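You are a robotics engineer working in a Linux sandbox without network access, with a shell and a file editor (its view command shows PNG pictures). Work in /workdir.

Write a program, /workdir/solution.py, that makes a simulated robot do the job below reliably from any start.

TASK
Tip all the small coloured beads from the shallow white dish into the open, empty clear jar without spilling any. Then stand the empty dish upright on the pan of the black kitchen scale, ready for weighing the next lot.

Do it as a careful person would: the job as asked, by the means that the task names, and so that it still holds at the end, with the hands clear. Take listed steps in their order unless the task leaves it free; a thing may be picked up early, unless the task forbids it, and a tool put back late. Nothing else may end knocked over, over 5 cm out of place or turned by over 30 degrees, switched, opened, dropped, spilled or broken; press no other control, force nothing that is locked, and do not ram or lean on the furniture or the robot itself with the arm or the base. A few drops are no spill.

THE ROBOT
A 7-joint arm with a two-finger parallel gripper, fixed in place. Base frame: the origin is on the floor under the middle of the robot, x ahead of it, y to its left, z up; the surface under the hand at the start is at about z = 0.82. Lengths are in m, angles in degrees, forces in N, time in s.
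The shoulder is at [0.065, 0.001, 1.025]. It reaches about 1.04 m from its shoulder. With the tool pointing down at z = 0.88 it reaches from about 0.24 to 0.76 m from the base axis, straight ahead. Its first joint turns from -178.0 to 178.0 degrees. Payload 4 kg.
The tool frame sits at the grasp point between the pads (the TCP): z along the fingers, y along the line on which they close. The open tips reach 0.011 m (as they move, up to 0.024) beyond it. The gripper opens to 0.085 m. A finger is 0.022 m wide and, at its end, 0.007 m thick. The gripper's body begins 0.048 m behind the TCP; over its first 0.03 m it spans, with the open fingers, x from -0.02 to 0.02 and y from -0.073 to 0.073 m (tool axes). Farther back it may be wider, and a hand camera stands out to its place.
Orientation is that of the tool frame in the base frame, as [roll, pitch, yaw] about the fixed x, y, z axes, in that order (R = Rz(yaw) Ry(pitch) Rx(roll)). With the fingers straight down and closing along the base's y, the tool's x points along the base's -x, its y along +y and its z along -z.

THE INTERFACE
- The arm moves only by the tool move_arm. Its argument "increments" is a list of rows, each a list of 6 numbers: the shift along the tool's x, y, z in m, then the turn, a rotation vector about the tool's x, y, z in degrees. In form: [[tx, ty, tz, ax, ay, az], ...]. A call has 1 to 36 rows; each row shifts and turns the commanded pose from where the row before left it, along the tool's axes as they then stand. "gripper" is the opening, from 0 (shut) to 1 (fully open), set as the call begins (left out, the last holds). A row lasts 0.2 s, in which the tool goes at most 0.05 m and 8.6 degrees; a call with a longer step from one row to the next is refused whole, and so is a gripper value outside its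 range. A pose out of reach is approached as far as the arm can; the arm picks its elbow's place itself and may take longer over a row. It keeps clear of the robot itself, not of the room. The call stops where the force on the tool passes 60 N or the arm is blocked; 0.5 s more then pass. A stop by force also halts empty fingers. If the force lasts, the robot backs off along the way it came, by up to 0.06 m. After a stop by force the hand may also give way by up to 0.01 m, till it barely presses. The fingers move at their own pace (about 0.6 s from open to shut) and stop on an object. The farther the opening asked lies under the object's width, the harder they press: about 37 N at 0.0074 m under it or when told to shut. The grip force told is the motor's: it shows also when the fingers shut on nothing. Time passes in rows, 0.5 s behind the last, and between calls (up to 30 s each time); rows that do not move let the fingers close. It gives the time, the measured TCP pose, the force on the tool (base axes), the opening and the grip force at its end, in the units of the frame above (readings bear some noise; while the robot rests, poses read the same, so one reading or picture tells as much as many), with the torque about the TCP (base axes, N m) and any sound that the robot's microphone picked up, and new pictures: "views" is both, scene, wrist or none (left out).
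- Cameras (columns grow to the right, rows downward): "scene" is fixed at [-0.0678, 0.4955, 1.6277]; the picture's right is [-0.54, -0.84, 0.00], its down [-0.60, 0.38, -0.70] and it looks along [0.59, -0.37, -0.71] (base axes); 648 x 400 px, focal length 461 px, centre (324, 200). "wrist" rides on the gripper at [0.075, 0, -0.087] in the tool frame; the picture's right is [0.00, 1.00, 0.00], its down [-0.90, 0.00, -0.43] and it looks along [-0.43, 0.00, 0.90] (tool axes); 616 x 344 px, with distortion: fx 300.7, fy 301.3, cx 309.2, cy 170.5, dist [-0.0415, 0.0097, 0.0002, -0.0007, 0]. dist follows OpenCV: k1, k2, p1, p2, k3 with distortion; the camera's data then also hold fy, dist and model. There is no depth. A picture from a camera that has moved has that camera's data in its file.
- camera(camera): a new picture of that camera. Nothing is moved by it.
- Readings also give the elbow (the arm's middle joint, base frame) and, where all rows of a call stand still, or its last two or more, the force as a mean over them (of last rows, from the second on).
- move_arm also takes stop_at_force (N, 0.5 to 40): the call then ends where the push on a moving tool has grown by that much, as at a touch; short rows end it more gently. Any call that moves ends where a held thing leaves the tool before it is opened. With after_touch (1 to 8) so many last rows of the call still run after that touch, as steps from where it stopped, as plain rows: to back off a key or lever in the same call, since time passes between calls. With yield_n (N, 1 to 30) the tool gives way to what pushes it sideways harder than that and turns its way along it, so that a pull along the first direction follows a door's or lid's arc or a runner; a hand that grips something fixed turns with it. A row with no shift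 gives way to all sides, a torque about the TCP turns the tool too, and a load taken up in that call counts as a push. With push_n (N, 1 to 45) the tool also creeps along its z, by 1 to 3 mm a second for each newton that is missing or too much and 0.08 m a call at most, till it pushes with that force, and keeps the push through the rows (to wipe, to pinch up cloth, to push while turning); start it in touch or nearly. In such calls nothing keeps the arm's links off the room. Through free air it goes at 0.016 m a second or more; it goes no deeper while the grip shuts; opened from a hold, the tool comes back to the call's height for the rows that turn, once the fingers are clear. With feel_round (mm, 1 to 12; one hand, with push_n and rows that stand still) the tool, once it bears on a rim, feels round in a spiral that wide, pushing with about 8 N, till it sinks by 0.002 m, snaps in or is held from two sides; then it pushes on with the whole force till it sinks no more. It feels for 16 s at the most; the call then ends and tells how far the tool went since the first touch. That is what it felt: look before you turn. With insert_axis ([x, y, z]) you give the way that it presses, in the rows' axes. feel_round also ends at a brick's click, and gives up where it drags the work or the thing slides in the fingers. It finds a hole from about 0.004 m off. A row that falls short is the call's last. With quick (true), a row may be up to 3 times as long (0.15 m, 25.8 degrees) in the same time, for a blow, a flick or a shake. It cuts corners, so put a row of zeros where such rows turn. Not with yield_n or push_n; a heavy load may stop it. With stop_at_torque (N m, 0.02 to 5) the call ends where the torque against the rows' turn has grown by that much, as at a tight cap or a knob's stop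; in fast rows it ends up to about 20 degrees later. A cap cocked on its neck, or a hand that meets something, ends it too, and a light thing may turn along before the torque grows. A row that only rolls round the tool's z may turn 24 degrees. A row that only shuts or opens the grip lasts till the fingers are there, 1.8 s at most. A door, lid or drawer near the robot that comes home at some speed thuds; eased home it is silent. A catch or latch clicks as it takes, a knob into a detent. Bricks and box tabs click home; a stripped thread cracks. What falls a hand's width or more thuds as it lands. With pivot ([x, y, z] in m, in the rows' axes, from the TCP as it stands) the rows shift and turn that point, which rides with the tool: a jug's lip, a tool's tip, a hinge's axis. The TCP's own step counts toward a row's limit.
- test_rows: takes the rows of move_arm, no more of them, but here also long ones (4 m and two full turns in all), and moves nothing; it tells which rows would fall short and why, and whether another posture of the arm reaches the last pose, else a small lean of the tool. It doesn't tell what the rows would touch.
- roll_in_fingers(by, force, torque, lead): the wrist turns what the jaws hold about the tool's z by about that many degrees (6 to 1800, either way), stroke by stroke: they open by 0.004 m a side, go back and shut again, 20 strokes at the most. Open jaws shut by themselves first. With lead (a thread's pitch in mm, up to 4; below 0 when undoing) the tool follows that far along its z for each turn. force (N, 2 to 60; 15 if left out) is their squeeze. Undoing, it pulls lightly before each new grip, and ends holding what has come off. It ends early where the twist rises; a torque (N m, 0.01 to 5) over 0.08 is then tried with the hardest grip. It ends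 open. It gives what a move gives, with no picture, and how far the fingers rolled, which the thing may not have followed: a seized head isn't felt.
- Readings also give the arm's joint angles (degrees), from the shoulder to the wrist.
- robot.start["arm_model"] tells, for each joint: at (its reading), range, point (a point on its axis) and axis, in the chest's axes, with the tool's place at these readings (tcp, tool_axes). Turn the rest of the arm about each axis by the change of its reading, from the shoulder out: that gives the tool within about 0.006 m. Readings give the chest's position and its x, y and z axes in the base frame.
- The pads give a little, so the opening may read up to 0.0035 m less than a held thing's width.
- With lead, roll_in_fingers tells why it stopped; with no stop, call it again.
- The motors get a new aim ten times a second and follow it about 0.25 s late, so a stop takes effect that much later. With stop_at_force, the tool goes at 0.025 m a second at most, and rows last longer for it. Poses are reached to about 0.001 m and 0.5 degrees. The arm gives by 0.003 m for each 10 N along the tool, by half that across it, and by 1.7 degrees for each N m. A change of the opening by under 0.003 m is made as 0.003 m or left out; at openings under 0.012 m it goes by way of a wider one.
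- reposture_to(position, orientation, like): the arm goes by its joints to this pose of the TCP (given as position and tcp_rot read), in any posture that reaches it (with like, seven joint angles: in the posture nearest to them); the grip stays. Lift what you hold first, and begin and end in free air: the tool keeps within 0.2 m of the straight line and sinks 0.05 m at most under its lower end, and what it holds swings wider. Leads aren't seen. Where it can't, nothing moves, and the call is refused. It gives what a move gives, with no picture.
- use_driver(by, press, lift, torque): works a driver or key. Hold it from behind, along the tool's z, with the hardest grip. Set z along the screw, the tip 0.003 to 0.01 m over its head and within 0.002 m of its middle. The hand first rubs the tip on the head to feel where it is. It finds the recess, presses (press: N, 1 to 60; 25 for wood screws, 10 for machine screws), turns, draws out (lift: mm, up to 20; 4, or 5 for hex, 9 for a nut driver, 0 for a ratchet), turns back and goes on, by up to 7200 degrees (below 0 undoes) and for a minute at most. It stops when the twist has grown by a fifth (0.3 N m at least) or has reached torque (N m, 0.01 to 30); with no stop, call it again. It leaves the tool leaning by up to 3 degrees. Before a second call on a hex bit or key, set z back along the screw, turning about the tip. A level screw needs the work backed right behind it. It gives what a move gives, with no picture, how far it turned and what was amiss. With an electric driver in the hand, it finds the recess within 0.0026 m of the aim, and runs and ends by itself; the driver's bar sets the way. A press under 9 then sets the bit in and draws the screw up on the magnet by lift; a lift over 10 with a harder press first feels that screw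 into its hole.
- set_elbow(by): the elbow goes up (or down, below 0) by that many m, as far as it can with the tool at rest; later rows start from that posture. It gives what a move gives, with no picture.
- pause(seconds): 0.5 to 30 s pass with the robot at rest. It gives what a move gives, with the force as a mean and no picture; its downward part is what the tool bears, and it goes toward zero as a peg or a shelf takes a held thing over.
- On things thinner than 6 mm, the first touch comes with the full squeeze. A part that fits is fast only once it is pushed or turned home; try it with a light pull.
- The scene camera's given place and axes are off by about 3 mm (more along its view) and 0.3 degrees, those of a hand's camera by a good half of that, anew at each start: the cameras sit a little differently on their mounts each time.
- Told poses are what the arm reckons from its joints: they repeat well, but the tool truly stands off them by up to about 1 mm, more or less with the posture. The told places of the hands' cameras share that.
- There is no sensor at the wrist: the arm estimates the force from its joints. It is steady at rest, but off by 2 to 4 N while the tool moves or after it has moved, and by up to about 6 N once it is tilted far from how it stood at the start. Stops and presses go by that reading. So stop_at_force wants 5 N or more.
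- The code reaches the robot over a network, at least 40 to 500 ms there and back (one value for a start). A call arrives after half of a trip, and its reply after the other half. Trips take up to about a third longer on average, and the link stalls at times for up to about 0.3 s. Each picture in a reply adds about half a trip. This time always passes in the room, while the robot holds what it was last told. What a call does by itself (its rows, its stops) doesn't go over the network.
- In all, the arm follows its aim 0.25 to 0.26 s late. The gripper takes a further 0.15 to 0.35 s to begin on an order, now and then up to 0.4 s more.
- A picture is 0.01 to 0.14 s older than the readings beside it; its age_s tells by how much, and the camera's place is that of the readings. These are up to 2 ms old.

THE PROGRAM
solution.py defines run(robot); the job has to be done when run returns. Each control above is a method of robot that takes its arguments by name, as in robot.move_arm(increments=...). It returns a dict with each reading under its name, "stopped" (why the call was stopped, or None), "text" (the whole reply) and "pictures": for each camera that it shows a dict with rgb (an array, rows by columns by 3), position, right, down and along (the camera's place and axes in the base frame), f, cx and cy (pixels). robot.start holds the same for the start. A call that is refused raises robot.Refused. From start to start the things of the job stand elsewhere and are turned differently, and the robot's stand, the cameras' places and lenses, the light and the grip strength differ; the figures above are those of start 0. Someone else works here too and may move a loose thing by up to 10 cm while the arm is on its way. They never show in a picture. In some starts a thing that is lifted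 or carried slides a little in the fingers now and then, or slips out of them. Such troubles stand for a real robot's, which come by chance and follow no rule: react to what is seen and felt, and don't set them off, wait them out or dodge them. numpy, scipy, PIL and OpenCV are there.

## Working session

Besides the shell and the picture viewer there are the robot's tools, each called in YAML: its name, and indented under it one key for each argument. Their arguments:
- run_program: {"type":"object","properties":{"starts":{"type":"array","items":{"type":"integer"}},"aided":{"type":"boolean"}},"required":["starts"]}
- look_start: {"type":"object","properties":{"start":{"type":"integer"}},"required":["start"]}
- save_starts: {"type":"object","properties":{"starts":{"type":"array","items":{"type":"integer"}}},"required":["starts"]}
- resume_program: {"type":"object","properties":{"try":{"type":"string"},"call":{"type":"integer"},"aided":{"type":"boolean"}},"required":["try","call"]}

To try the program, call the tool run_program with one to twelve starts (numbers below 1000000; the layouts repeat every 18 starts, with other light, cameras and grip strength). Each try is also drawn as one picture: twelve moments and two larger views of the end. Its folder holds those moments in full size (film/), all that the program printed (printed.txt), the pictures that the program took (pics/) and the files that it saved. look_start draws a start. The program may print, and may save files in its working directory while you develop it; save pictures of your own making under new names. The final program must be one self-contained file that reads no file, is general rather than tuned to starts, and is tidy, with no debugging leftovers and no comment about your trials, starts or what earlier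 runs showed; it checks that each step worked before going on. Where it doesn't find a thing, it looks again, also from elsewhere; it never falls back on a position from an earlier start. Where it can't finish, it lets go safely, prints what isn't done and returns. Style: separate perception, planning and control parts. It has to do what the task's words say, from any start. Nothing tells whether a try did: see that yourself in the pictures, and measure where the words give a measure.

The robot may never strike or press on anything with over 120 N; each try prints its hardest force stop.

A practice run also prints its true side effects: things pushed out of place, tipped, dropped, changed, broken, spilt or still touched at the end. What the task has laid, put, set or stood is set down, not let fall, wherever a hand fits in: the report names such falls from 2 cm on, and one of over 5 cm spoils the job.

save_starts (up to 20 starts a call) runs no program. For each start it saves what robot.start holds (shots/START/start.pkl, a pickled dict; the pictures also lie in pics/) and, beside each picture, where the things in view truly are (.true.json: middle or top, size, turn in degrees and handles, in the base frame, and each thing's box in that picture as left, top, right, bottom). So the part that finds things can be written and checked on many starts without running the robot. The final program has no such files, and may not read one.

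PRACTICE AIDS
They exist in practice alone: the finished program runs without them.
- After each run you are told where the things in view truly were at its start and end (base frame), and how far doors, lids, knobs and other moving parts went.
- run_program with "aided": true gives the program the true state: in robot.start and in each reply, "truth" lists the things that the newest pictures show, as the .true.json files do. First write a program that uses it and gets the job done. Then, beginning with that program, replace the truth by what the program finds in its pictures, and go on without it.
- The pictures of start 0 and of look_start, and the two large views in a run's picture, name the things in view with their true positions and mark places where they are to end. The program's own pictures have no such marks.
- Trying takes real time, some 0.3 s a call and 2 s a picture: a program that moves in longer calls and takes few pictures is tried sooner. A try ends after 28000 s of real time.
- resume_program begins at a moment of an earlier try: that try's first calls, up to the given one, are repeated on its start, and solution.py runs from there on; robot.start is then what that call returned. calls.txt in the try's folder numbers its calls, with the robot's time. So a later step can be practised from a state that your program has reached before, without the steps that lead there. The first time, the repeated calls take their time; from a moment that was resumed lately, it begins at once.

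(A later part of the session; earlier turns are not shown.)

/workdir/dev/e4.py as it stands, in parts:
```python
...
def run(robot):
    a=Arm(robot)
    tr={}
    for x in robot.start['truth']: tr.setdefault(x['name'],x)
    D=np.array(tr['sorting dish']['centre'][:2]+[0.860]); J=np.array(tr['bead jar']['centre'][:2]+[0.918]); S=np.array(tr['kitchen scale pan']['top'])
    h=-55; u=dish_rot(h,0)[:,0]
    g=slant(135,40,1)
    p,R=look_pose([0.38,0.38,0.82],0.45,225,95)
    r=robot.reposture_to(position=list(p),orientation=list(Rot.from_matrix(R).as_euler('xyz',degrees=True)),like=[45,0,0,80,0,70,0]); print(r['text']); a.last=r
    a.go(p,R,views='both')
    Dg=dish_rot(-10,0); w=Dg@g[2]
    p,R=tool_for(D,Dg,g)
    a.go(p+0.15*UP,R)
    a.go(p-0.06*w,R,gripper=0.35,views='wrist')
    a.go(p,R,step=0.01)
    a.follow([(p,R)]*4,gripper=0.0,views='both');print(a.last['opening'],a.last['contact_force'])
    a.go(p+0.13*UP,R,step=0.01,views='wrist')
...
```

View /workdir/m.png

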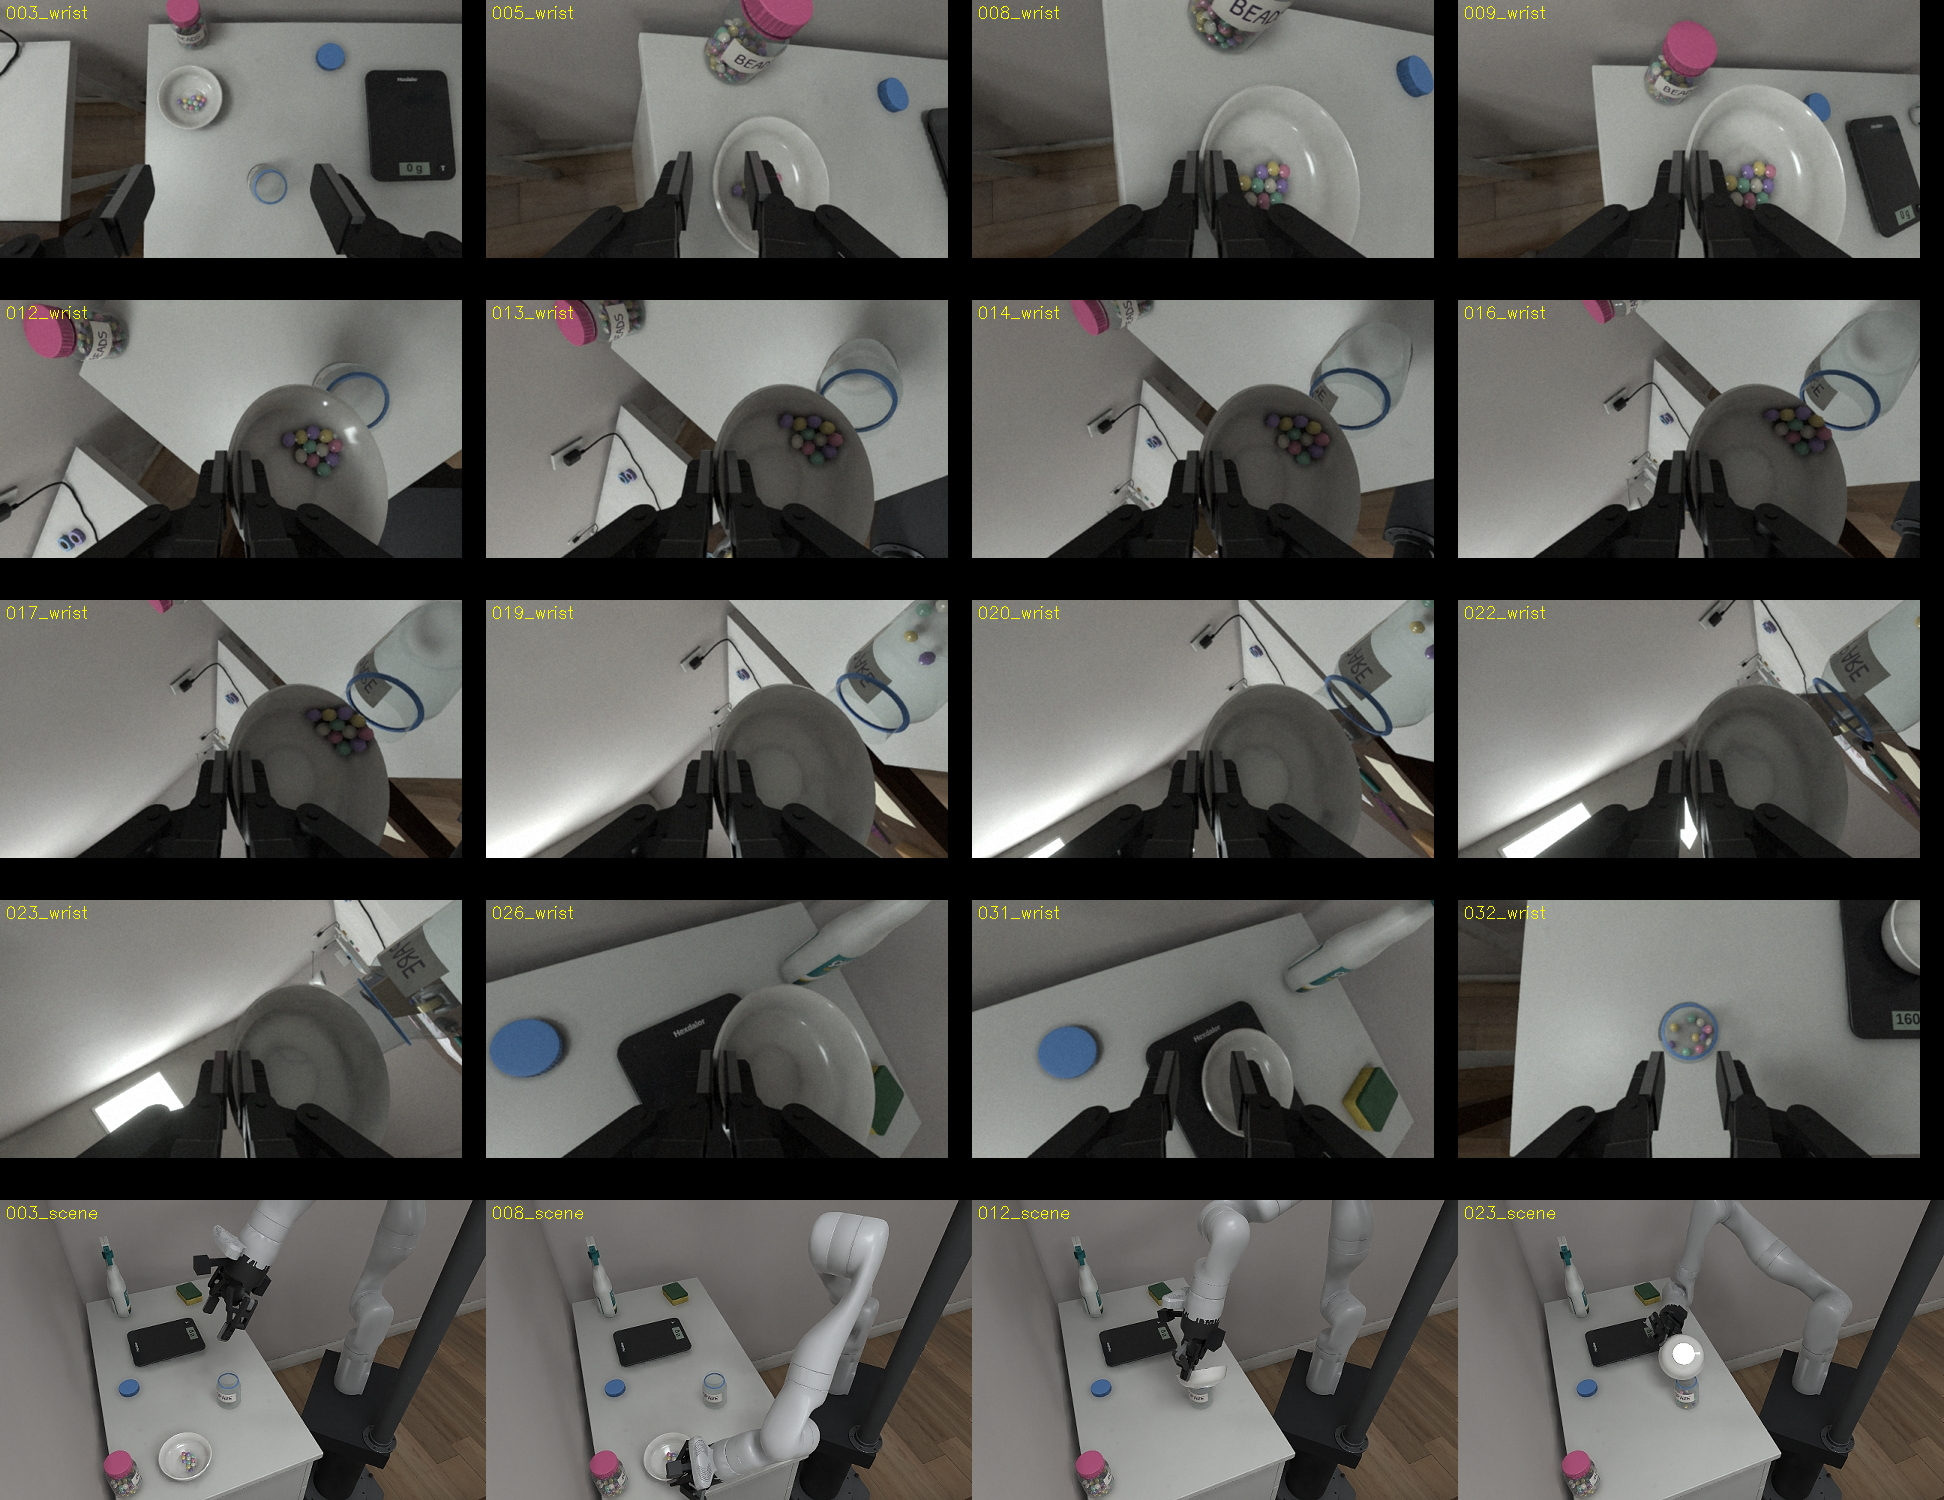

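```bash
mkdir -p /workdir/src; cd /workdir; cat > src/a_head.py <<'E'
"""Tip the beads from the dish into the open jar, then stand the dish on the scale.

The dish is pinched by its wall, tipped about its lip over the jar's mouth and
set down on the pan.  Parts: geometry, perception, planning, control, the job.
Lengths are in m and angles in degrees; poses are 4 x 4 matrices.
"""
from dataclasses import dataclass, field

import cv2
import numpy as np
from scipy import ndimage
from scipy.optimize import least_squares
from scipy.spatial.transform import Rotation

# Sizes of the things. Heights count from the surface they stand on.
TABLE_Z = 0.82
DISH_RADIUS, DISH_HEIGHT = 0.0593, 0.040
DISH_PROFILE = ((0.0593, 0.0), (0.053, 0.020), (0.046, 0.031), (0.030, 0.040))  # radius, depth
WALL_LEAN = 21.5                     # of the dish's wall, from the dish's axis
BEAD_RADIUS = 0.0055
JAR_RADIUS, JAR_HEIGHT = 0.032, 0.098
RING_RADIUS, RING_HEIGHT = 0.0255, 0.082   # the blue ring round the open jar's neck
LID_RADIUS, SHUT_JAR_HEIGHT = 0.027, 0.101
BOTTLE_RADIUS, BOTTLE_HEIGHT = 0.07, 0.27
SCALE_HALF, SCALE_HEIGHT = (0.110, 0.085), 0.018
PAN_OFFSET = 0.018                   # from the scale's middle, away from its display
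MAX_OPENING = 0.085

UP = np.array([0.0, 0.0, 1.0])


class Trouble(Exception):
    """A step of the job did not work."""


# ============================================================== geometry

def pose(rotation=np.eye(3), position=(0.0, 0.0, 0.0)):
    """Pose(s) from rotation matrices and positions; leading axes broadcast."""
    rotation, position = np.asarray(rotation, float), np.asarray(position, float)
    out = np.zeros(np.broadcast_shapes(rotation.shape[:-2], position.shape[:-1]) + (4, 4))
    out[..., :3, :3], out[..., :3, 3], out[..., 3, 3] = rotation, position, 1.0
    return out


def shifted(frame, by):
    return pose(position=by) @ frame


def carried(frame, points):
    """Points given in a frame (or in each of several), in the frame's parent."""
    return np.asarray(points) @ np.swapaxes(frame[..., :3, :3], -1, -2) + frame[..., None, :3, 3]


def unit(vector):
    return vector / np.linalg.norm(vector, axis=-1, keepdims=True)


def wrapped(angle):
    return (angle + 180.0) % 360.0 - 180.0


def level(heading):
    """The horizontal unit vector(s) of that heading."""
    a = np.radians(heading)
    return np.stack([np.cos(a), np.sin(a), np.zeros_like(a)], -1)


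def heading_of(vector):
    return np.degrees(np.arctan2(vector[..., 1], vector[..., 0]))


def at_height(xy, height):
    return np.array([xy[0], xy[1], TABLE_Z + height])


def spokes(count):
    return level(np.arange(count) * 360.0 / count)


def gap_between(a, b):
    """Distance and angle between two poses."""
    cosine = (np.einsum('...ij,...ij', a[..., :3, :3], b[..., :3, :3]) - 1) / 2
    return (np.linalg.norm(a[..., :3, 3] - b[..., :3, 3], axis=-1),
            np.degrees(np.arccos(np.clip(cosine, -1, 1))))


def blend(a, b, part):
    """The pose(s) that lie that part of the straight way from a to b."""
    a, b = np.broadcast_arrays(a, b)
    turn = Rotation.from_matrix(np.swapaxes(a[..., :3, :3], -1, -2) @ b[..., :3, :3]).as_rotvec()
    return pose(a[..., :3, :3] @ Rotation.from_rotvec(turn * part).as_matrix(),
                a[..., :3, 3] + part * (b[..., :3, 3] - a[..., :3, 3]))


def dish_frame(centre, heading, tilt=0.0):
    """The dish's frame: origin in the middle of the rim, x toward the pouring lip, z its axis."""
    heading, tilt = np.broadcast_arrays(np.asarray(heading, float), np.asarray(tilt, float))
    angles = np.stack([heading, tilt], -1).reshape(-1, 2)
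    turn = Rotation.from_euler('ZY', angles, degrees=True).as_matrix()
    return pose(turn.reshape(heading.shape + (3, 3)), centre)


def dish_outline(count=16):
    """Points on the dish's outside, in its frame."""
    return np.concatenate([spokes(count) * radius - UP * depth for radius, depth in DISH_PROFILE])

E
cat > src/b_arm.py <<'E'

class ArmModel:
    """Kinematics and rough shape of the arm, for many postures at once."""

    # Balls round the hand: x, y, z in the tool frame and radius.
    FINGERS = np.array([[0, 0, 0.008, 0.020], [0, 0.022, -0.022, 0.022], [0, -0.022, -0.022, 0.022]])
    HAND = np.array([[0, 0.040, -0.058, 0.032], [0, -0.040, -0.058, 0.032], [0, 0, -0.085, 0.045],
                     [0, 0, -0.125, 0.048], [-0.045, 0, -0.105, 0.032], [0.080, 0, -0.097, 0.026],
                     [0.052, 0.025, -0.152, 0.030], [0.052, -0.025, -0.152, 0.030],
                     [0, 0, -0.170, 0.050], [0, 0, -0.215, 0.050], [0, 0, -0.260, 0.054]])

    def __init__(self, start):
        model, chest = start['arm_model'], pose(np.transpose(start['chest axes']), start['chest position'])
        self.zero, self.limits = np.array(model['at']), np.array(model['range'])
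        self.points = carried(chest, model['point'])
        self.axes = unit(np.array(model['axis']) @ chest[:3, :3].T)
        tool = chest @ pose(np.transpose(model['tool_axes']), model['tcp'])
        self.tool = pose(Rotation.from_matrix(tool[:3, :3]).as_matrix(), tool[:3, 3])
        self.twists = np.zeros((7, 4, 4))
        for twist, axis, point in zip(self.twists, self.axes, self.points):
            twist[:3, :3], twist[:3, 3] = np.cross(np.eye(3), axis), np.cross(point, axis)

    def forward(self, joints):
        """Tool poses, and a point on and the axis of each joint, for rows of joint angles."""
        angles = np.radians(joints - self.zero)[..., None, None]
        links = np.eye(4) + np.sin(angles) * self.twists + (1 - np.cos(angles)) * (self.twists @ self.twists)
        for k in range(1, 7):
            links[:, k] = links[:, k - 1] @ links[:, k]
        points = np.einsum('nkij,kj->nki', links[..., :3, :3], self.points) + links[..., :3, 3]
        return links[:, 6] @ self.tool, points, np.einsum('nkij,kj->nki', links[..., :3, :3], self.axes)

    def track(self, joints, target, rounds=2):
        """The nearest joint angles that reach the target poses, as the arm itself picks them."""
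        lever = 0.3
        for _ in range(rounds):
            tool, points, axes = self.forward(joints)
            spin = np.cross(tool[:, :3, :3], target[..., :3, :3], axis=-2).sum(-1) / 2
            error = np.concatenate([target[..., :3, 3] - tool[:, :3, 3], lever * spin], -1)
            jacobian = np.concatenate([np.cross(axes, tool[:, None, :3, 3] - points), lever * axes], -1)
            gram = np.swapaxes(jacobian, 1, 2) @ jacobian + 0.015 ** 2 * np.eye(6)
            step = (jacobian @ np.linalg.solve(gram, error[..., None]))[..., 0]
            joints = np.clip(joints + np.degrees(step), *self.limits.T)
        return joints

    def balls(self, joints):
        """Centres and radii of balls that cover the fingers (first), hand, wrist and forearm."""
        tool, points, axes = self.forward(joints)
        hand = np.vstack([self.FINGERS, self.HAND])
        elbow, wrist = points[:, 3], points[:, 5]
        housing = [wrist + side * 0.022 * axes[:, 5] for side in (-1, 1)]
        forearm = [wrist + part * (elbow - wrist) for part in np.linspace(0.2, 1, 5)]
        centres = np.concatenate([carried(tool, hand[:, :3]), np.stack(housing + forearm, 1)], 1)
        return centres, np.r_[hand[:, 3], [0.052] * 2, [0.056] * 4, 0.075]

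E
cat > src/c_see.py <<'E'

# ============================================================ perception

class View:
    """A picture, balanced so that the table is about white, with its camera."""

    def __init__(self, picture):
        rgb = cv2.GaussianBlur(picture['rgb'].astype(np.float32), (0, 0), 0.7)
        grey = rgb.mean(2)
        low, high = np.percentile(grey, [70, 95])
        self.rgb = rgb / np.median(rgb[(grey >= low) & (grey <= high)], axis=0)
        self.grey = self.rgb.mean(2)
        self.clear = np.ones(grey.shape, np.float32)
        self.origin = np.array(picture['position'], float)
        self.axes = Rotation.from_matrix([picture['right'], picture['down'], picture['along']]).as_matrix()
        self.focal = np.array([picture['f'], picture.get('fy', picture['f'])])
        self.middle = np.array([picture['cx'], picture['cy']]) - 0.5
        self.dist = np.array(picture.get('dist', np.zeros(5)), float)

    def project(self, points):
        """Pixels of base-frame points; points behind the camera land far outside."""
        local = (np.asarray(points) - self.origin) @ self.axes.T
        flat = np.clip(local[..., :2] / np.maximum(local[..., 2:], 1e-4), -2.5, 2.5)
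        x, y = flat[..., 0], flat[..., 1]
        k1, k2, p1, p2, k3 = self.dist
        r2 = x * x + y * y
        gain = 1 + r2 * (k1 + r2 * (k2 + r2 * k3))
        bent = np.stack([x * gain + 2 * p1 * x * y + p2 * (r2 + 2 * x * x),
                         y * gain + p1 * (r2 + 2 * y * y) + 2 * p2 * x * y], -1)
        return bent * self.focal + self.middle

    @staticmethod
    def read(image, pixels):
        """The image's values at the pixels; zero outside."""
        return ndimage.map_coordinates(image, [pixels[..., 1], pixels[..., 0]], order=1)

    def shows(self, pixels):
        return self.read(self.clear, pixels) > 0.99

    def hull(self, points):
        """Mask of the convex shape that the points span."""
        mask = np.zeros(self.grey.shape, np.uint8)
        cv2.fillConvexPoly(mask, cv2.convexHull(np.round(self.project(points)).astype(np.int32)), 1)
        return mask > 0

    def hide(self, points):
        self.clear[self.hull(points)] = 0

    def hide_ball(self, centre, radius):
        self.hide(centre + radius * spokes(12) @ self.axes)

    def hide_fingers(self, tool, opening):
        for side in (-1, 1):
            for half, y, z in ((0.013, (-0.001, 0.009), (0.026, -0.02)), (0.013, (0.004, 0.018), (0.008, -0.03)),
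                               (0.021, (0.004, 0.030), (-0.018, -0.06)), (0.015, (0.004, 0.045), (-0.026, -0.06))):
                self.hide(carried(tool, [[a, side * (opening / 2 + b), c]
                                         for a in (-half, half) for b in y for c in z]))

    def tint(self, weights):
        """A colour difference (weights of red, green, blue), freed of the brightness."""
        return self.rgb @ np.float32(weights) / (self.grey + 0.15)

    def colourfulness(self):
        smooth = cv2.GaussianBlur(self.rgb, (0, 0), 0.8)
        return np.ptp(smooth, axis=2) / (self.grey + 0.15)


class Raster:
    """A square of points in a horizontal plane; rows go with x, columns with y."""

    def __init__(self, centre, half, step, height):
        self.step = step
        ticks = np.arange(-round(half / step), round(half / step) + 1) * step
        x, y = np.meshgrid(centre[0] + ticks, centre[1] + ticks, indexing='ij')
        self.points = np.stack([x, y, np.full_like(x, TABLE_Z + height)], -1)
        self.reachable = (np.hypot(x, y) > 0.28) & (np.hypot(x, y) < 1.0)

    def sample(self, view, image):
        """The image as it lies on the plane, and where the view shows it."""
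        pixels = view.project(self.points)
        return view.read(image, pixels), view.shows(pixels)

    def moved(self, array, by):
        """The array's values at that offset from each point."""
        i, j = np.round(np.asarray(by[:2]) / self.step)
        return cv2.warpAffine(np.asarray(array, np.float32), np.float32([[1, 0, -j], [0, 1, -i]]),
                              array.shape[::-1], flags=cv2.INTER_NEAREST)

    def best(self, score):
        """Place (x, y) and value of the highest score."""
        index = np.unravel_index(np.argmax(np.where(self.reachable, score, -np.inf)), score.shape)
        return self.points[index][:2], float(score[index])


def trace_circle(view, frame, radius, reach, response):
    """Looks across a circle's picture for the peak of a response.

    Gives the spokes for which it found one, the peaks' pixels, the picture's
    outward normals there and the peaks' heights.
    """
    out = spokes(90)
    pixels = view.project(carried(frame, out * radius))
    along = unit(np.roll(pixels, -1, 0) - np.roll(pixels, 1, 0))
    normals = along[:, ::-1] * [1, -1]
    normals *= np.sign(np.sum(normals * (pixels - pixels.mean(0))))
    offsets = np.arange(-reach - 2, reach + 2.01, 0.25)
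    across = pixels[:, None] + offsets[:, None] * normals[:, None]
    values = response(across, normals, along)
    peak = np.argmax(values[:, 8:-8], 1) + 8
    rows = np.arange(len(out))
    seen = view.shows(across).all(1)
    return out[seen], across[rows, peak][seen], normals[seen], values[rows, peak][seen]


def edge_response(view):
    """Response to a step in brightness, either way."""
    image = np.log(view.grey + 0.1)

    def response(across, normals, along):
        profile = np.mean([view.read(image, across + k * along[:, None]) for k in (-2, -1, 0, 1, 2)], 0)
        return np.abs(ndimage.gaussian_filter1d(profile, 2.5, axis=1, order=1, mode='nearest')) * 4
    return response


def band_response(view):
    """Response to the middle of a blue band."""
    image = view.tint((-1, 0, 1))

    def response(across, normals, along):
        return ndimage.gaussian_filter1d(np.minimum(view.read(image, across), 0.5), 9, axis=1, mode='nearest')
    return response


def fit_circle(view, place, start, spread, radius, response, floor, reaches):
    """Fits the parameters of place(), the circle's frame, to the picture.

    The spread tells how far each parameter is expected to lie from its start.
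    Gives them and the part of the whole circle that the picture bears out.
    """
    values, support = np.array(start, float), 0.0
    for reach in reaches:
        out, pixels, normals, strength = trace_circle(view, place(values), radius, reach, response)
        weight = np.sqrt(np.clip(strength / floor - 1, 0, 1))
        if np.count_nonzero(weight) < 12:
            return values, 0.0

        def misses(trial):
            return np.sum((view.project(carried(place(trial), out * radius)) - pixels) * normals, 1)

        values = least_squares(lambda trial: np.r_[weight * misses(trial), (trial - start) / spread],
                               values, loss='soft_l1', f_scale=0.7, x_scale=spread).x
        support = np.count_nonzero((weight > 0) & (np.abs(misses(values)) < 1.5)) / 90
    return values, support


def find_jar(view, near, half):
    """The open jar (x, y), by the blue ring round its neck, or None."""
    raster = Raster(near, half + 0.04, 0.0015, RING_HEIGHT)
    blue, shown = raster.sample(view, view.tint((-1, 0, 1)))
    score = np.zeros(blue.shape, np.float32)
    for out in spokes(32):
        inside, on, outside = (raster.moved(blue, out * (RING_RADIUS + d)) for d in (-0.009, 0, 0.009))
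        ridge = np.clip((on - np.maximum(inside, outside)) / 0.15, -0.3, 1)
        score += ridge * raster.moved(shown, out * RING_RADIUS) / 32
    centre, value = raster.best(score)
    if value < 0.3:
        return None
    centre, support = fit_circle(view, lambda xy: pose(position=at_height(xy, RING_HEIGHT)), centre,
                                 np.full(2, 0.01), RING_RADIUS, band_response(view), 0.05, (5, 4))
    return centre if support > 0.3 else None


def find_dish(view, near, half, base=0.0):
    """The dish (x, y) standing upright at that height, by its round rim, or None."""
    raster = Raster(near, half + 0.07, 0.002, base + DISH_HEIGHT)
    grey, shown = raster.sample(view, np.log(view.grey + 0.1))
    shown = ndimage.binary_erosion(shown, iterations=3)
    slope = [ndimage.gaussian_filter(grey, 0.8, order=order) * shown for order in ((1, 0), (0, 1))]
    score = np.zeros(grey.shape, np.float32)
    for out in spokes(48):
        radial = np.abs(out[0] * slope[0] + out[1] * slope[1])
        round_about = np.abs(out[0] * slope[1] - out[1] * slope[0])
        edge = np.clip((radial - 2 * round_about) / 0.015, -0.5, 1)
        score += raster.moved(edge, out * (DISH_RADIUS - 0.0005)) / 48
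    centre, value = raster.best(score)
    if value < 0.3:
        return None
    centre, support = fit_circle(view, lambda xy: pose(position=at_height(xy, base + DISH_HEIGHT)), centre,
                                 np.full(2, 0.01), DISH_RADIUS, edge_response(view), 0.008, (3, 2))
    return centre if support > 0.3 else None


def scale_template(heading, step):
    """Weights for darkness: the scale's top is dark, its display and what is round it are not."""
    ticks = np.arange(-round(0.16 / step), round(0.16 / step) + 1) * step
    x, y = np.meshgrid(ticks, ticks, indexing='ij')
    c, s, _ = level(heading)
    along, across, corner = c * x + s * y, c * y - s * x, 0.02
    over = np.stack([np.abs(along) - SCALE_HALF[0] + corner, np.abs(across) - SCALE_HALF[1] + corner])
    outside = np.linalg.norm(np.maximum(over, 0), axis=0) + np.minimum(over.max(0), 0) - corner
    weights = np.where(outside < 0, 1.0, -1.0) * np.minimum(np.abs(outside) / step, 1) * (outside < 0.03)
    weights[(np.abs(along + 0.083) < 0.012) & (np.abs(across) < 0.028)] = -3
    return np.float32(weights / np.abs(weights).sum())


def find_scale(views, near, half):
    """The middle (x, y) of the scale's pan, or None."""
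    centre, headings = near, np.arange(0, 360, 10)
    for step, reach in ((0.005, half), (0.002, 0.015)):
        raster = Raster(centre, reach + 0.17, step, SCALE_HEIGHT)
        evidence, cover = 0, 0
        for view in views:
            dark = np.clip((0.42 - view.grey) / 0.08, -1, 1)
            dark = np.where(view.tint((1, 0, -1)) > 0.18, -1, dark).astype(np.float32)
            dark, shown = raster.sample(view, dark)
            evidence, cover = evidence + dark * shown, cover + shown
        evidence = np.float32(evidence / np.maximum(cover, 1))
        fits = [(*raster.best(cv2.filter2D(evidence, -1, scale_template(h, step), borderType=cv2.BORDER_CONSTANT)), h)
                for h in headings]
        centre, value, heading = max(fits, key=lambda fit: fit[1])
        headings = heading + np.arange(-6, 6.1, 1.5)
    return centre + PAN_OFFSET * level(heading)[:2] if value > 0.5 else None


def find_shut_jar(view, near, half):
    """The shut jar (x, y), by its pink lid, or None."""
    raster = Raster(near, half, 0.003, SHUT_JAR_HEIGHT - 0.004)
    pink, shown = raster.sample(view, np.minimum(view.tint((1, -1, 0)) - 0.45, view.tint((0, -1, 1)) - 0.1))
    evidence = np.float32(np.where(pink > 0, 1, -0.5) * shown)
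    size = 2 * round(LID_RADIUS / raster.step) + 1
    disc = np.float32(cv2.getStructuringElement(cv2.MORPH_ELLIPSE, (size, size)))
    centre, value = raster.best(cv2.GaussianBlur(cv2.filter2D(evidence, -1, disc / disc.sum()), (0, 0), 1))
    return centre if value > 0.25 else None


def find_bottle(views, near, half):
    """The spray bottle (x, y), as the upright line through its teal label and neck, or None."""
    score = 0
    for view in views:
        teal = (view.tint((-1, 1, 0)) > 0.35) & (np.abs(view.tint((0, 1, -1))) < 0.22)
        teal = cv2.morphologyEx(np.float32(teal), cv2.MORPH_OPEN, np.ones((2, 2)))
        for height in (0.04, 0.06, 0.08, 0.10, 0.12, 0.20, 0.22, 0.24):
            raster = Raster(near, half, 0.004, height)
            there, shown = raster.sample(view, teal)
            score = score + np.minimum(ndimage.uniform_filter(there * shown, 12) / 0.15, 1)
    centre, value = raster.best(ndimage.gaussian_filter(score, 2))
    return centre if value > 2 else None


def find_table_edges(views, things):
    """Back edge and ends of the table top, behind which walls may stand: (outward normal, offset)."""
    middle = np.mean(things, 0)
    raster = Raster(middle, 0.7, 0.004, 0.0)
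    slopes = []
    for view in views:
        grey, shown = raster.sample(view, np.log(view.grey + 0.1))
        shown = ndimage.binary_erosion(shown & (ndimage.maximum_filter(grey, 7) > np.log(0.7)), iterations=3)
        slope = np.stack([ndimage.gaussian_filter(grey, 1.2, order=order) for order in ((1, 0), (0, 1))], -1)
        keep = shown & (np.linalg.norm(slope, axis=-1) > 0.008)
        slopes.append((raster.points[keep][:, :2], unit(slope[keep])))
    points, brighter = (np.concatenate(part) for part in zip(*slopes))

    def strongest(heading):
        normal = level(heading)[:2]
        beyond = max(np.dot(things, normal)) + 0.02
        offsets = points[brighter @ normal < -0.96] @ normal
        votes, edges = np.histogram(offsets, beyond + np.arange(0, 0.5, 0.004))
        votes = ndimage.uniform_filter1d(votes.astype(float), 3)
        first = int(np.argmax(votes >= 0.7 * votes.max()))
        offset = edges[first] + 0.004 if votes.max() > 25 else beyond + 0.12
        return votes.max(), heading, (normal, offset)

    _, heading, back = max((strongest(h) for h in heading_of(middle) + np.arange(-60, 61)), key=lambda e: e[0])
    return [back, strongest(heading - 90)[2], strongest(heading + 90)[2]]

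E
cat > dev/load.py <<'E'
import pickle,json,glob,sys,time
import numpy as np
src=''.join(open(f).read() for f in sorted(glob.glob('/workdir/src/[a-y]_*.py')))
exec(compile(src,'sol','exec'))
np.set_printoptions(precision=3,suppress=True,linewidth=170)
def tool_of(r): return pose(Rotation.from_euler('xyz',r['tcp_rot'],degrees=True).as_matrix(),r['position'])
def mkviews(r,model):
    out={}
    for n,p in r['pictures'].items():
        v=View(p)
        if n=='wrist': v.hide_fingers(tool_of(r),r['opening'])
        else:
            c,rad=model.balls(np.array([r['joint angles']]))
            for a,b in zip(c[0],rad): v.hide_ball(a,b+0.005)
        out[n]=v
    return out
def true_things(s):
    t={}
    for c in ('scene','wrist'):
        for x in json.load(open(f'/workdir/shots/{s}/pics/000_{c}.true.json'))['things']:
            t.setdefault(x['name'],np.array(x.get('centre',x.get('top')))[:2])
    return t
E
cat > dev/p1.py <<'E'
exec(open('/workdir/dev/load.py').read())
ims=[]
for s in map(int,sys.argv[1:]):
    st=pickle.load(open(f'shots/{s}/start.pkl','rb')); M=ArmModel(st); V=mkviews(st,M); T=true_things(s)
    t0=time.time(); v=V['scene']; near=(v.origin+v.axes[2]*(TABLE_Z-v.origin[2])/v.axes[2][2])[:2]
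    e=lambda a,n: '  --  ' if a is None else '%5.1f'%(np.linalg.norm(a-T[n])*1000)
    line=f'{s:3d}'
    for n,w in V.items():
        line+=f" {n}: jar {e(find_jar(w,near,0.55),'bead jar')} dish {e(find_dish(w,near,0.55),'sorting dish')} scale {e(find_scale([w],near,0.55),'kitchen scale pan')}"
    pk=find_shut_jar(v,near,0.6); b=find_bottle(V.values(),near,0.7)
    W=find_table_edges(V.values(),[T['bead jar'],T['sorting dish'],T['kitchen scale pan']]+[x for x in (pk,b) if x is not None])
    print(line,pk,b,[(round(float(heading_of(n))),round(float(o),3)) for n,o in W],'%.1f'%(time.time()-t0))
    if s<4:
        for w in V.values():
            a=np.clip(w.rgb[:,:,::-1]*200,0,255).astype(np.uint8); a[w.clear==0,2]+=50; ims.append(cv2.resize(a,(486,300)))
if len(ims)==8: cv2.imwrite('m.png',np.vstack([np.hstack(ims[0::2]),np.hstack(ims[1::2])]))
E
python3 dev/p1.py $(seq 0 17)
```

```text
  0 scene: jar   4.0 dish   5.3 scale   7.4 wrist: jar   1.2 dish   1.1 scale   3.1 [0.447 0.498] [0.864 0.024] [(45, 0.753), (-45, 0.714), (135, 0.128)] 2.2
  1 scene: jar   6.2 dish   6.7 scale   4.5 wrist: jar   0.8 dish   2.3 scale   0.6 [0.463 0.572] [0.84  0.054] [(46, 0.757), (-44, 0.687), (136, 0.164)] 2.1
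  2 scene: jar  17.3 dish  14.8 scale  20.7 wrist: jar   1.1 dish   1.3 scale   3.5 [0.352 0.477] [0.842 0.084] [(45, 0.783), (-45, 0.661), (135, 0.168)] 2.8
  3 scene: jar   6.1 dish   7.1 scale   6.6 wrist: jar   1.1 dish   3.0 scale   6.0 None [0.873 0.085] [(46, 0.794), (-44, 0.682), (136, 0.16)] 2.3
  4 scene: jar   3.6 dish   2.3 scale   3.5 wrist: jar   --   dish 626.6 scale   --   [0.462 0.65 ] [0.865 0.16 ] [(45, 0.853), (-45, 0.621), (135, 0.227)] 2.0
  5 scene: jar   0.8 dish   1.1 scale   3.2 wrist: jar   0.9 dish   0.5 scale   0.2 None [0.834 0.128] [(46, 0.799), (-44, 0.629), (136, 0.188)] 2.0
  6 scene: jar   4.0 dish   5.0 scale   2.0 wrist: jar   2.2 dish   1.4 scale   6.3 [0.479 0.592] [0.885 0.093] [(46, 0.803), (-44, 0.678), (136, 0.165)] 1.8
  7 scene: jar   3.1 dish   2.0 scale   4.6 wrist: jar   1.2 dish   2.6 scale   --   [0.419 0.532] [0.847 0.205] [(46, 0.8), (-44, 0.612), (136, 0.202)] 1.8
  8 scene: jar   5.6 dish   4.8 scale  10.8 wrist: jar   2.7 dish   0.6 scale   5.2 [0.478 0.598] [0.878 0.085] [(45, 0.801), (-45, 0.701), (135, 0.175)] 1.7
  9 scene: jar   6.3 dish   3.6 scale   8.5 wrist: jar 289.8 dish   5.2 scale   6.3 [0.338 0.607] [0.828 0.127] [(45, 0.801), (-45, 0.609), (135, 0.233)] 1.8
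 10 scene: jar  13.6 dish  11.3 scale  14.5 wrist: jar   1.7 dish   1.4 scale   5.3 [0.346 0.536] [0.842 0.051] [(45, 0.757), (-45, 0.702), (135, 0.272)] 2.0
 11 scene: jar   1.2 dish   2.6 scale   5.8 wrist: jar 443.4 dish  43.5 scale   3.8 None [ 0.642 -0.458] [(-1, 0.752), (-91, 0.613), (89, 0.221)] 2.1
 12 scene: jar   1.0 dish   1.1 scale   7.4 wrist: jar   3.4 dish 657.4 scale   5.2 [0.334 0.523] [0.827 0.122] [(46, 0.801), (-44, 0.627), (136, 0.217)] 2.0
 13 scene: jar   5.1 dish   4.6 scale   6.7 wrist: jar   --   dish 195.4 scale   1.7 [0.38  0.499] [0.868 0.091] [(45, 0.801), (-45, 0.665), (135, 0.228)] 2.4
 14 scene: jar   4.6 dish   4.8 scale  11.6 wrist: jar   2.8 dish   3.1 scale   1.8 [0.456 0.561] [0.932 0.099] [(45, 0.853), (-45, 0.7), (135, 0.119)] 2.3
 15 scene: jar   3.9 dish   4.0 scale   6.2 wrist: jar   0.6 dish   0.2 scale   --   [0.407 0.47 ] [0.824 0.04 ] [(45, 0.756), (-45, 0.692), (135, 0.168)] 2.1
 16 scene: jar   2.9 dish   7.5 scale   5.2 wrist: jar   2.2 dish   3.5 scale   --   [0.494 0.602] [0.925 0.211] [(48, 0.803), (-42, 0.681), (138, 0.141)] 2.4
 17 scene: jar   2.0 dish   0.4 scale   7.3 wrist: jar   4.1 dish  46.0 scale   2.2 [0.421 0.538] [0.906 0.123] [(44, 0.856), (-46, 0.659), (134, 0.233)] 2.2
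```

View /workdir/m.png

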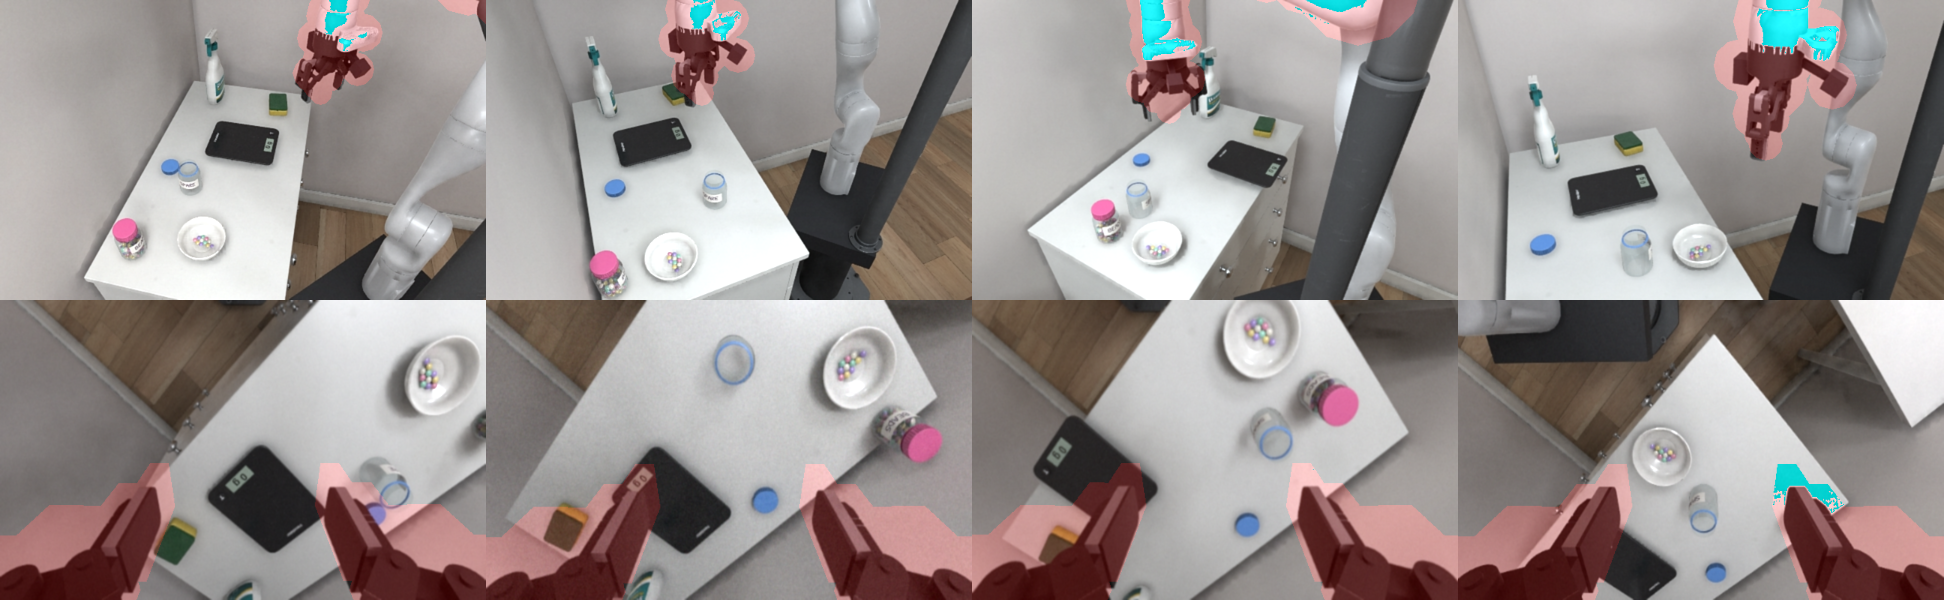

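```bash
cd /workdir; python3 - <<'E'
import re
p='src/c_see.py'; s=open(p).read()
a=s.index("    def hide_fingers"); b=s.index("    def tint")
s=s[:a]+'''    def hide_fingers(self, tool, opening):
        tip = 0.025 - 0.013 * (opening / MAX_OPENING) ** 2
        for side in (-1, 1):
            for half, corners in ((0.012, [(-0.001, 0), (0.009, 0), (-0.001, -0.045), (0.012, -0.045)]),
                                  (0.014, [(0.005, -0.014), (0.015, -0.020), (0.020, -0.050), (0.005, -0.050)]),
                                  (0.018, [(0.003, -0.040), (0.022, -0.038), (0.050, -0.085), (0.003, -0.085)])):
                self.hide(carried(tool, [[x, side * (opening / 2 + y), tip + z]
                                         for x in (-half, half) for y, z in corners]))

'''+s[b:]
open(p,'w').write(s)
E
cat > dev/p2.py <<'E'
exec(open('/workdir/dev/load.py').read())
ob=Raster.best; last=[]
def best(s,sc):
    r=ob(s,sc); last.append(r[1]); return r
Raster.best=best
of=fit_circle
def fit_circle(*a):
    r=of(*a); last.append(r[1]); return r
ims=[]
for s in range(18):
    st=pickle.load(open(f'shots/{s}/start.pkl','rb')); M=ArmModel(st); V=mkviews(st,M); T=true_things(s)
    v=V['scene']; near=(v.origin+v.axes[2]*(TABLE_Z-v.origin[2])/v.axes[2][2])[:2]
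    line=f'{s:3d}'
    for n,w in V.items():
        for f,name in ((find_jar,'bead jar'),(find_dish,'sorting dish')):
            last.clear(); a=f(w,near,0.55); ok='--' if a is None else 'ok' if np.linalg.norm(a-T[name])<0.025 else 'XX'
            line+=f' | {n[0]} {name[-4:]} {ok} '+' '.join('%.2f'%x for x in (last+[0])[:2])
    print(line)
L=pickle.load(open('runs/005_start1/log.pkl','rb'))
for r in [r for r in L if 'wrist' in r.get('pictures',{})][:4]:
    w=mkviews(r,M)['wrist'];a=np.clip(w.rgb[:,:,::-1]*180,0,200).astype(np.uint8); a[w.clear==0,2]+=50; ims.append(cv2.resize(a,(462,258)))
cv2.imwrite('m.png',np.hstack(ims))
E
python3 dev/p2.py
```

```text
  0 | s  jar ok 0.80 0.83 | s dish ok 0.86 1.00 | w  jar ok 0.87 0.79 | w dish ok 0.92 0.80
  1 | s  jar ok 1.00 1.00 | s dish ok 0.94 0.99 | w  jar ok 1.00 1.00 | w dish ok 0.93 0.91
  2 | s  jar ok 0.88 1.00 | s dish ok 0.93 0.79 | w  jar ok 1.00 1.00 | w dish ok 0.70 0.66
  3 | s  jar ok 1.00 1.00 | s dish ok 0.96 0.90 | w  jar ok 1.00 1.00 | w dish ok 0.96 1.00
  4 | s  jar ok 0.78 0.89 | s dish ok 0.94 0.88 | w  jar -- 0.27 0.00 | w dish XX 0.43 0.42
  5 | s  jar ok 1.00 1.00 | s dish ok 0.93 1.00 | w  jar ok 1.00 1.00 | w dish ok 0.52 0.56
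  6 | s  jar ok 1.00 1.00 | s dish ok 0.87 1.00 | w  jar ok 0.97 1.00 | w dish ok 0.92 0.97
  7 | s  jar ok 0.96 1.00 | s dish ok 0.84 0.77 | w  jar ok 1.00 1.00 | w dish ok 0.94 0.90
  8 | s  jar ok 0.36 0.46 | s dish ok 0.91 0.94 | w  jar ok 1.00 1.00 | w dish ok 0.93 0.97
  9 | s  jar ok 0.70 1.00 | s dish ok 0.94 0.98 | w  jar XX 0.39 0.37 | w dish ok 0.93 0.82
 10 | s  jar ok 1.00 1.00 | s dish ok 0.94 0.89 | w  jar ok 1.00 1.00 | w dish ok 0.37 0.36
 11 | s  jar ok 1.00 1.00 | s dish ok 0.95 0.96 | w  jar XX 0.44 0.36 | w dish XX 0.51 0.52
 12 | s  jar ok 1.00 1.00 | s dish ok 0.93 0.88 | w  jar ok 1.00 1.00 | w dish XX 0.37 0.38
 13 | s  jar ok 1.00 0.97 | s dish ok 0.99 0.98 | w  jar -- 0.32 0.23 | w dish XX 0.38 0.38
 14 | s  jar ok 1.00 1.00 | s dish ok 0.97 0.79 | w  jar ok 1.00 1.00 | w dish ok 0.79 0.77
 15 | s  jar ok 0.99 1.00 | s dish ok 0.85 0.84 | w  jar ok 1.00 1.00 | w dish ok 0.97 0.98
 16 | s  jar ok 1.00 1.00 | s dish ok 0.85 0.72 | w  jar ok 1.00 1.00 | w dish ok 0.97 0.97
 17 | s  jar ok 0.90 0.98 | s dish ok 0.93 0.82 | w  jar ok 0.99 1.00 | w dish XX 0.50 0.42
```

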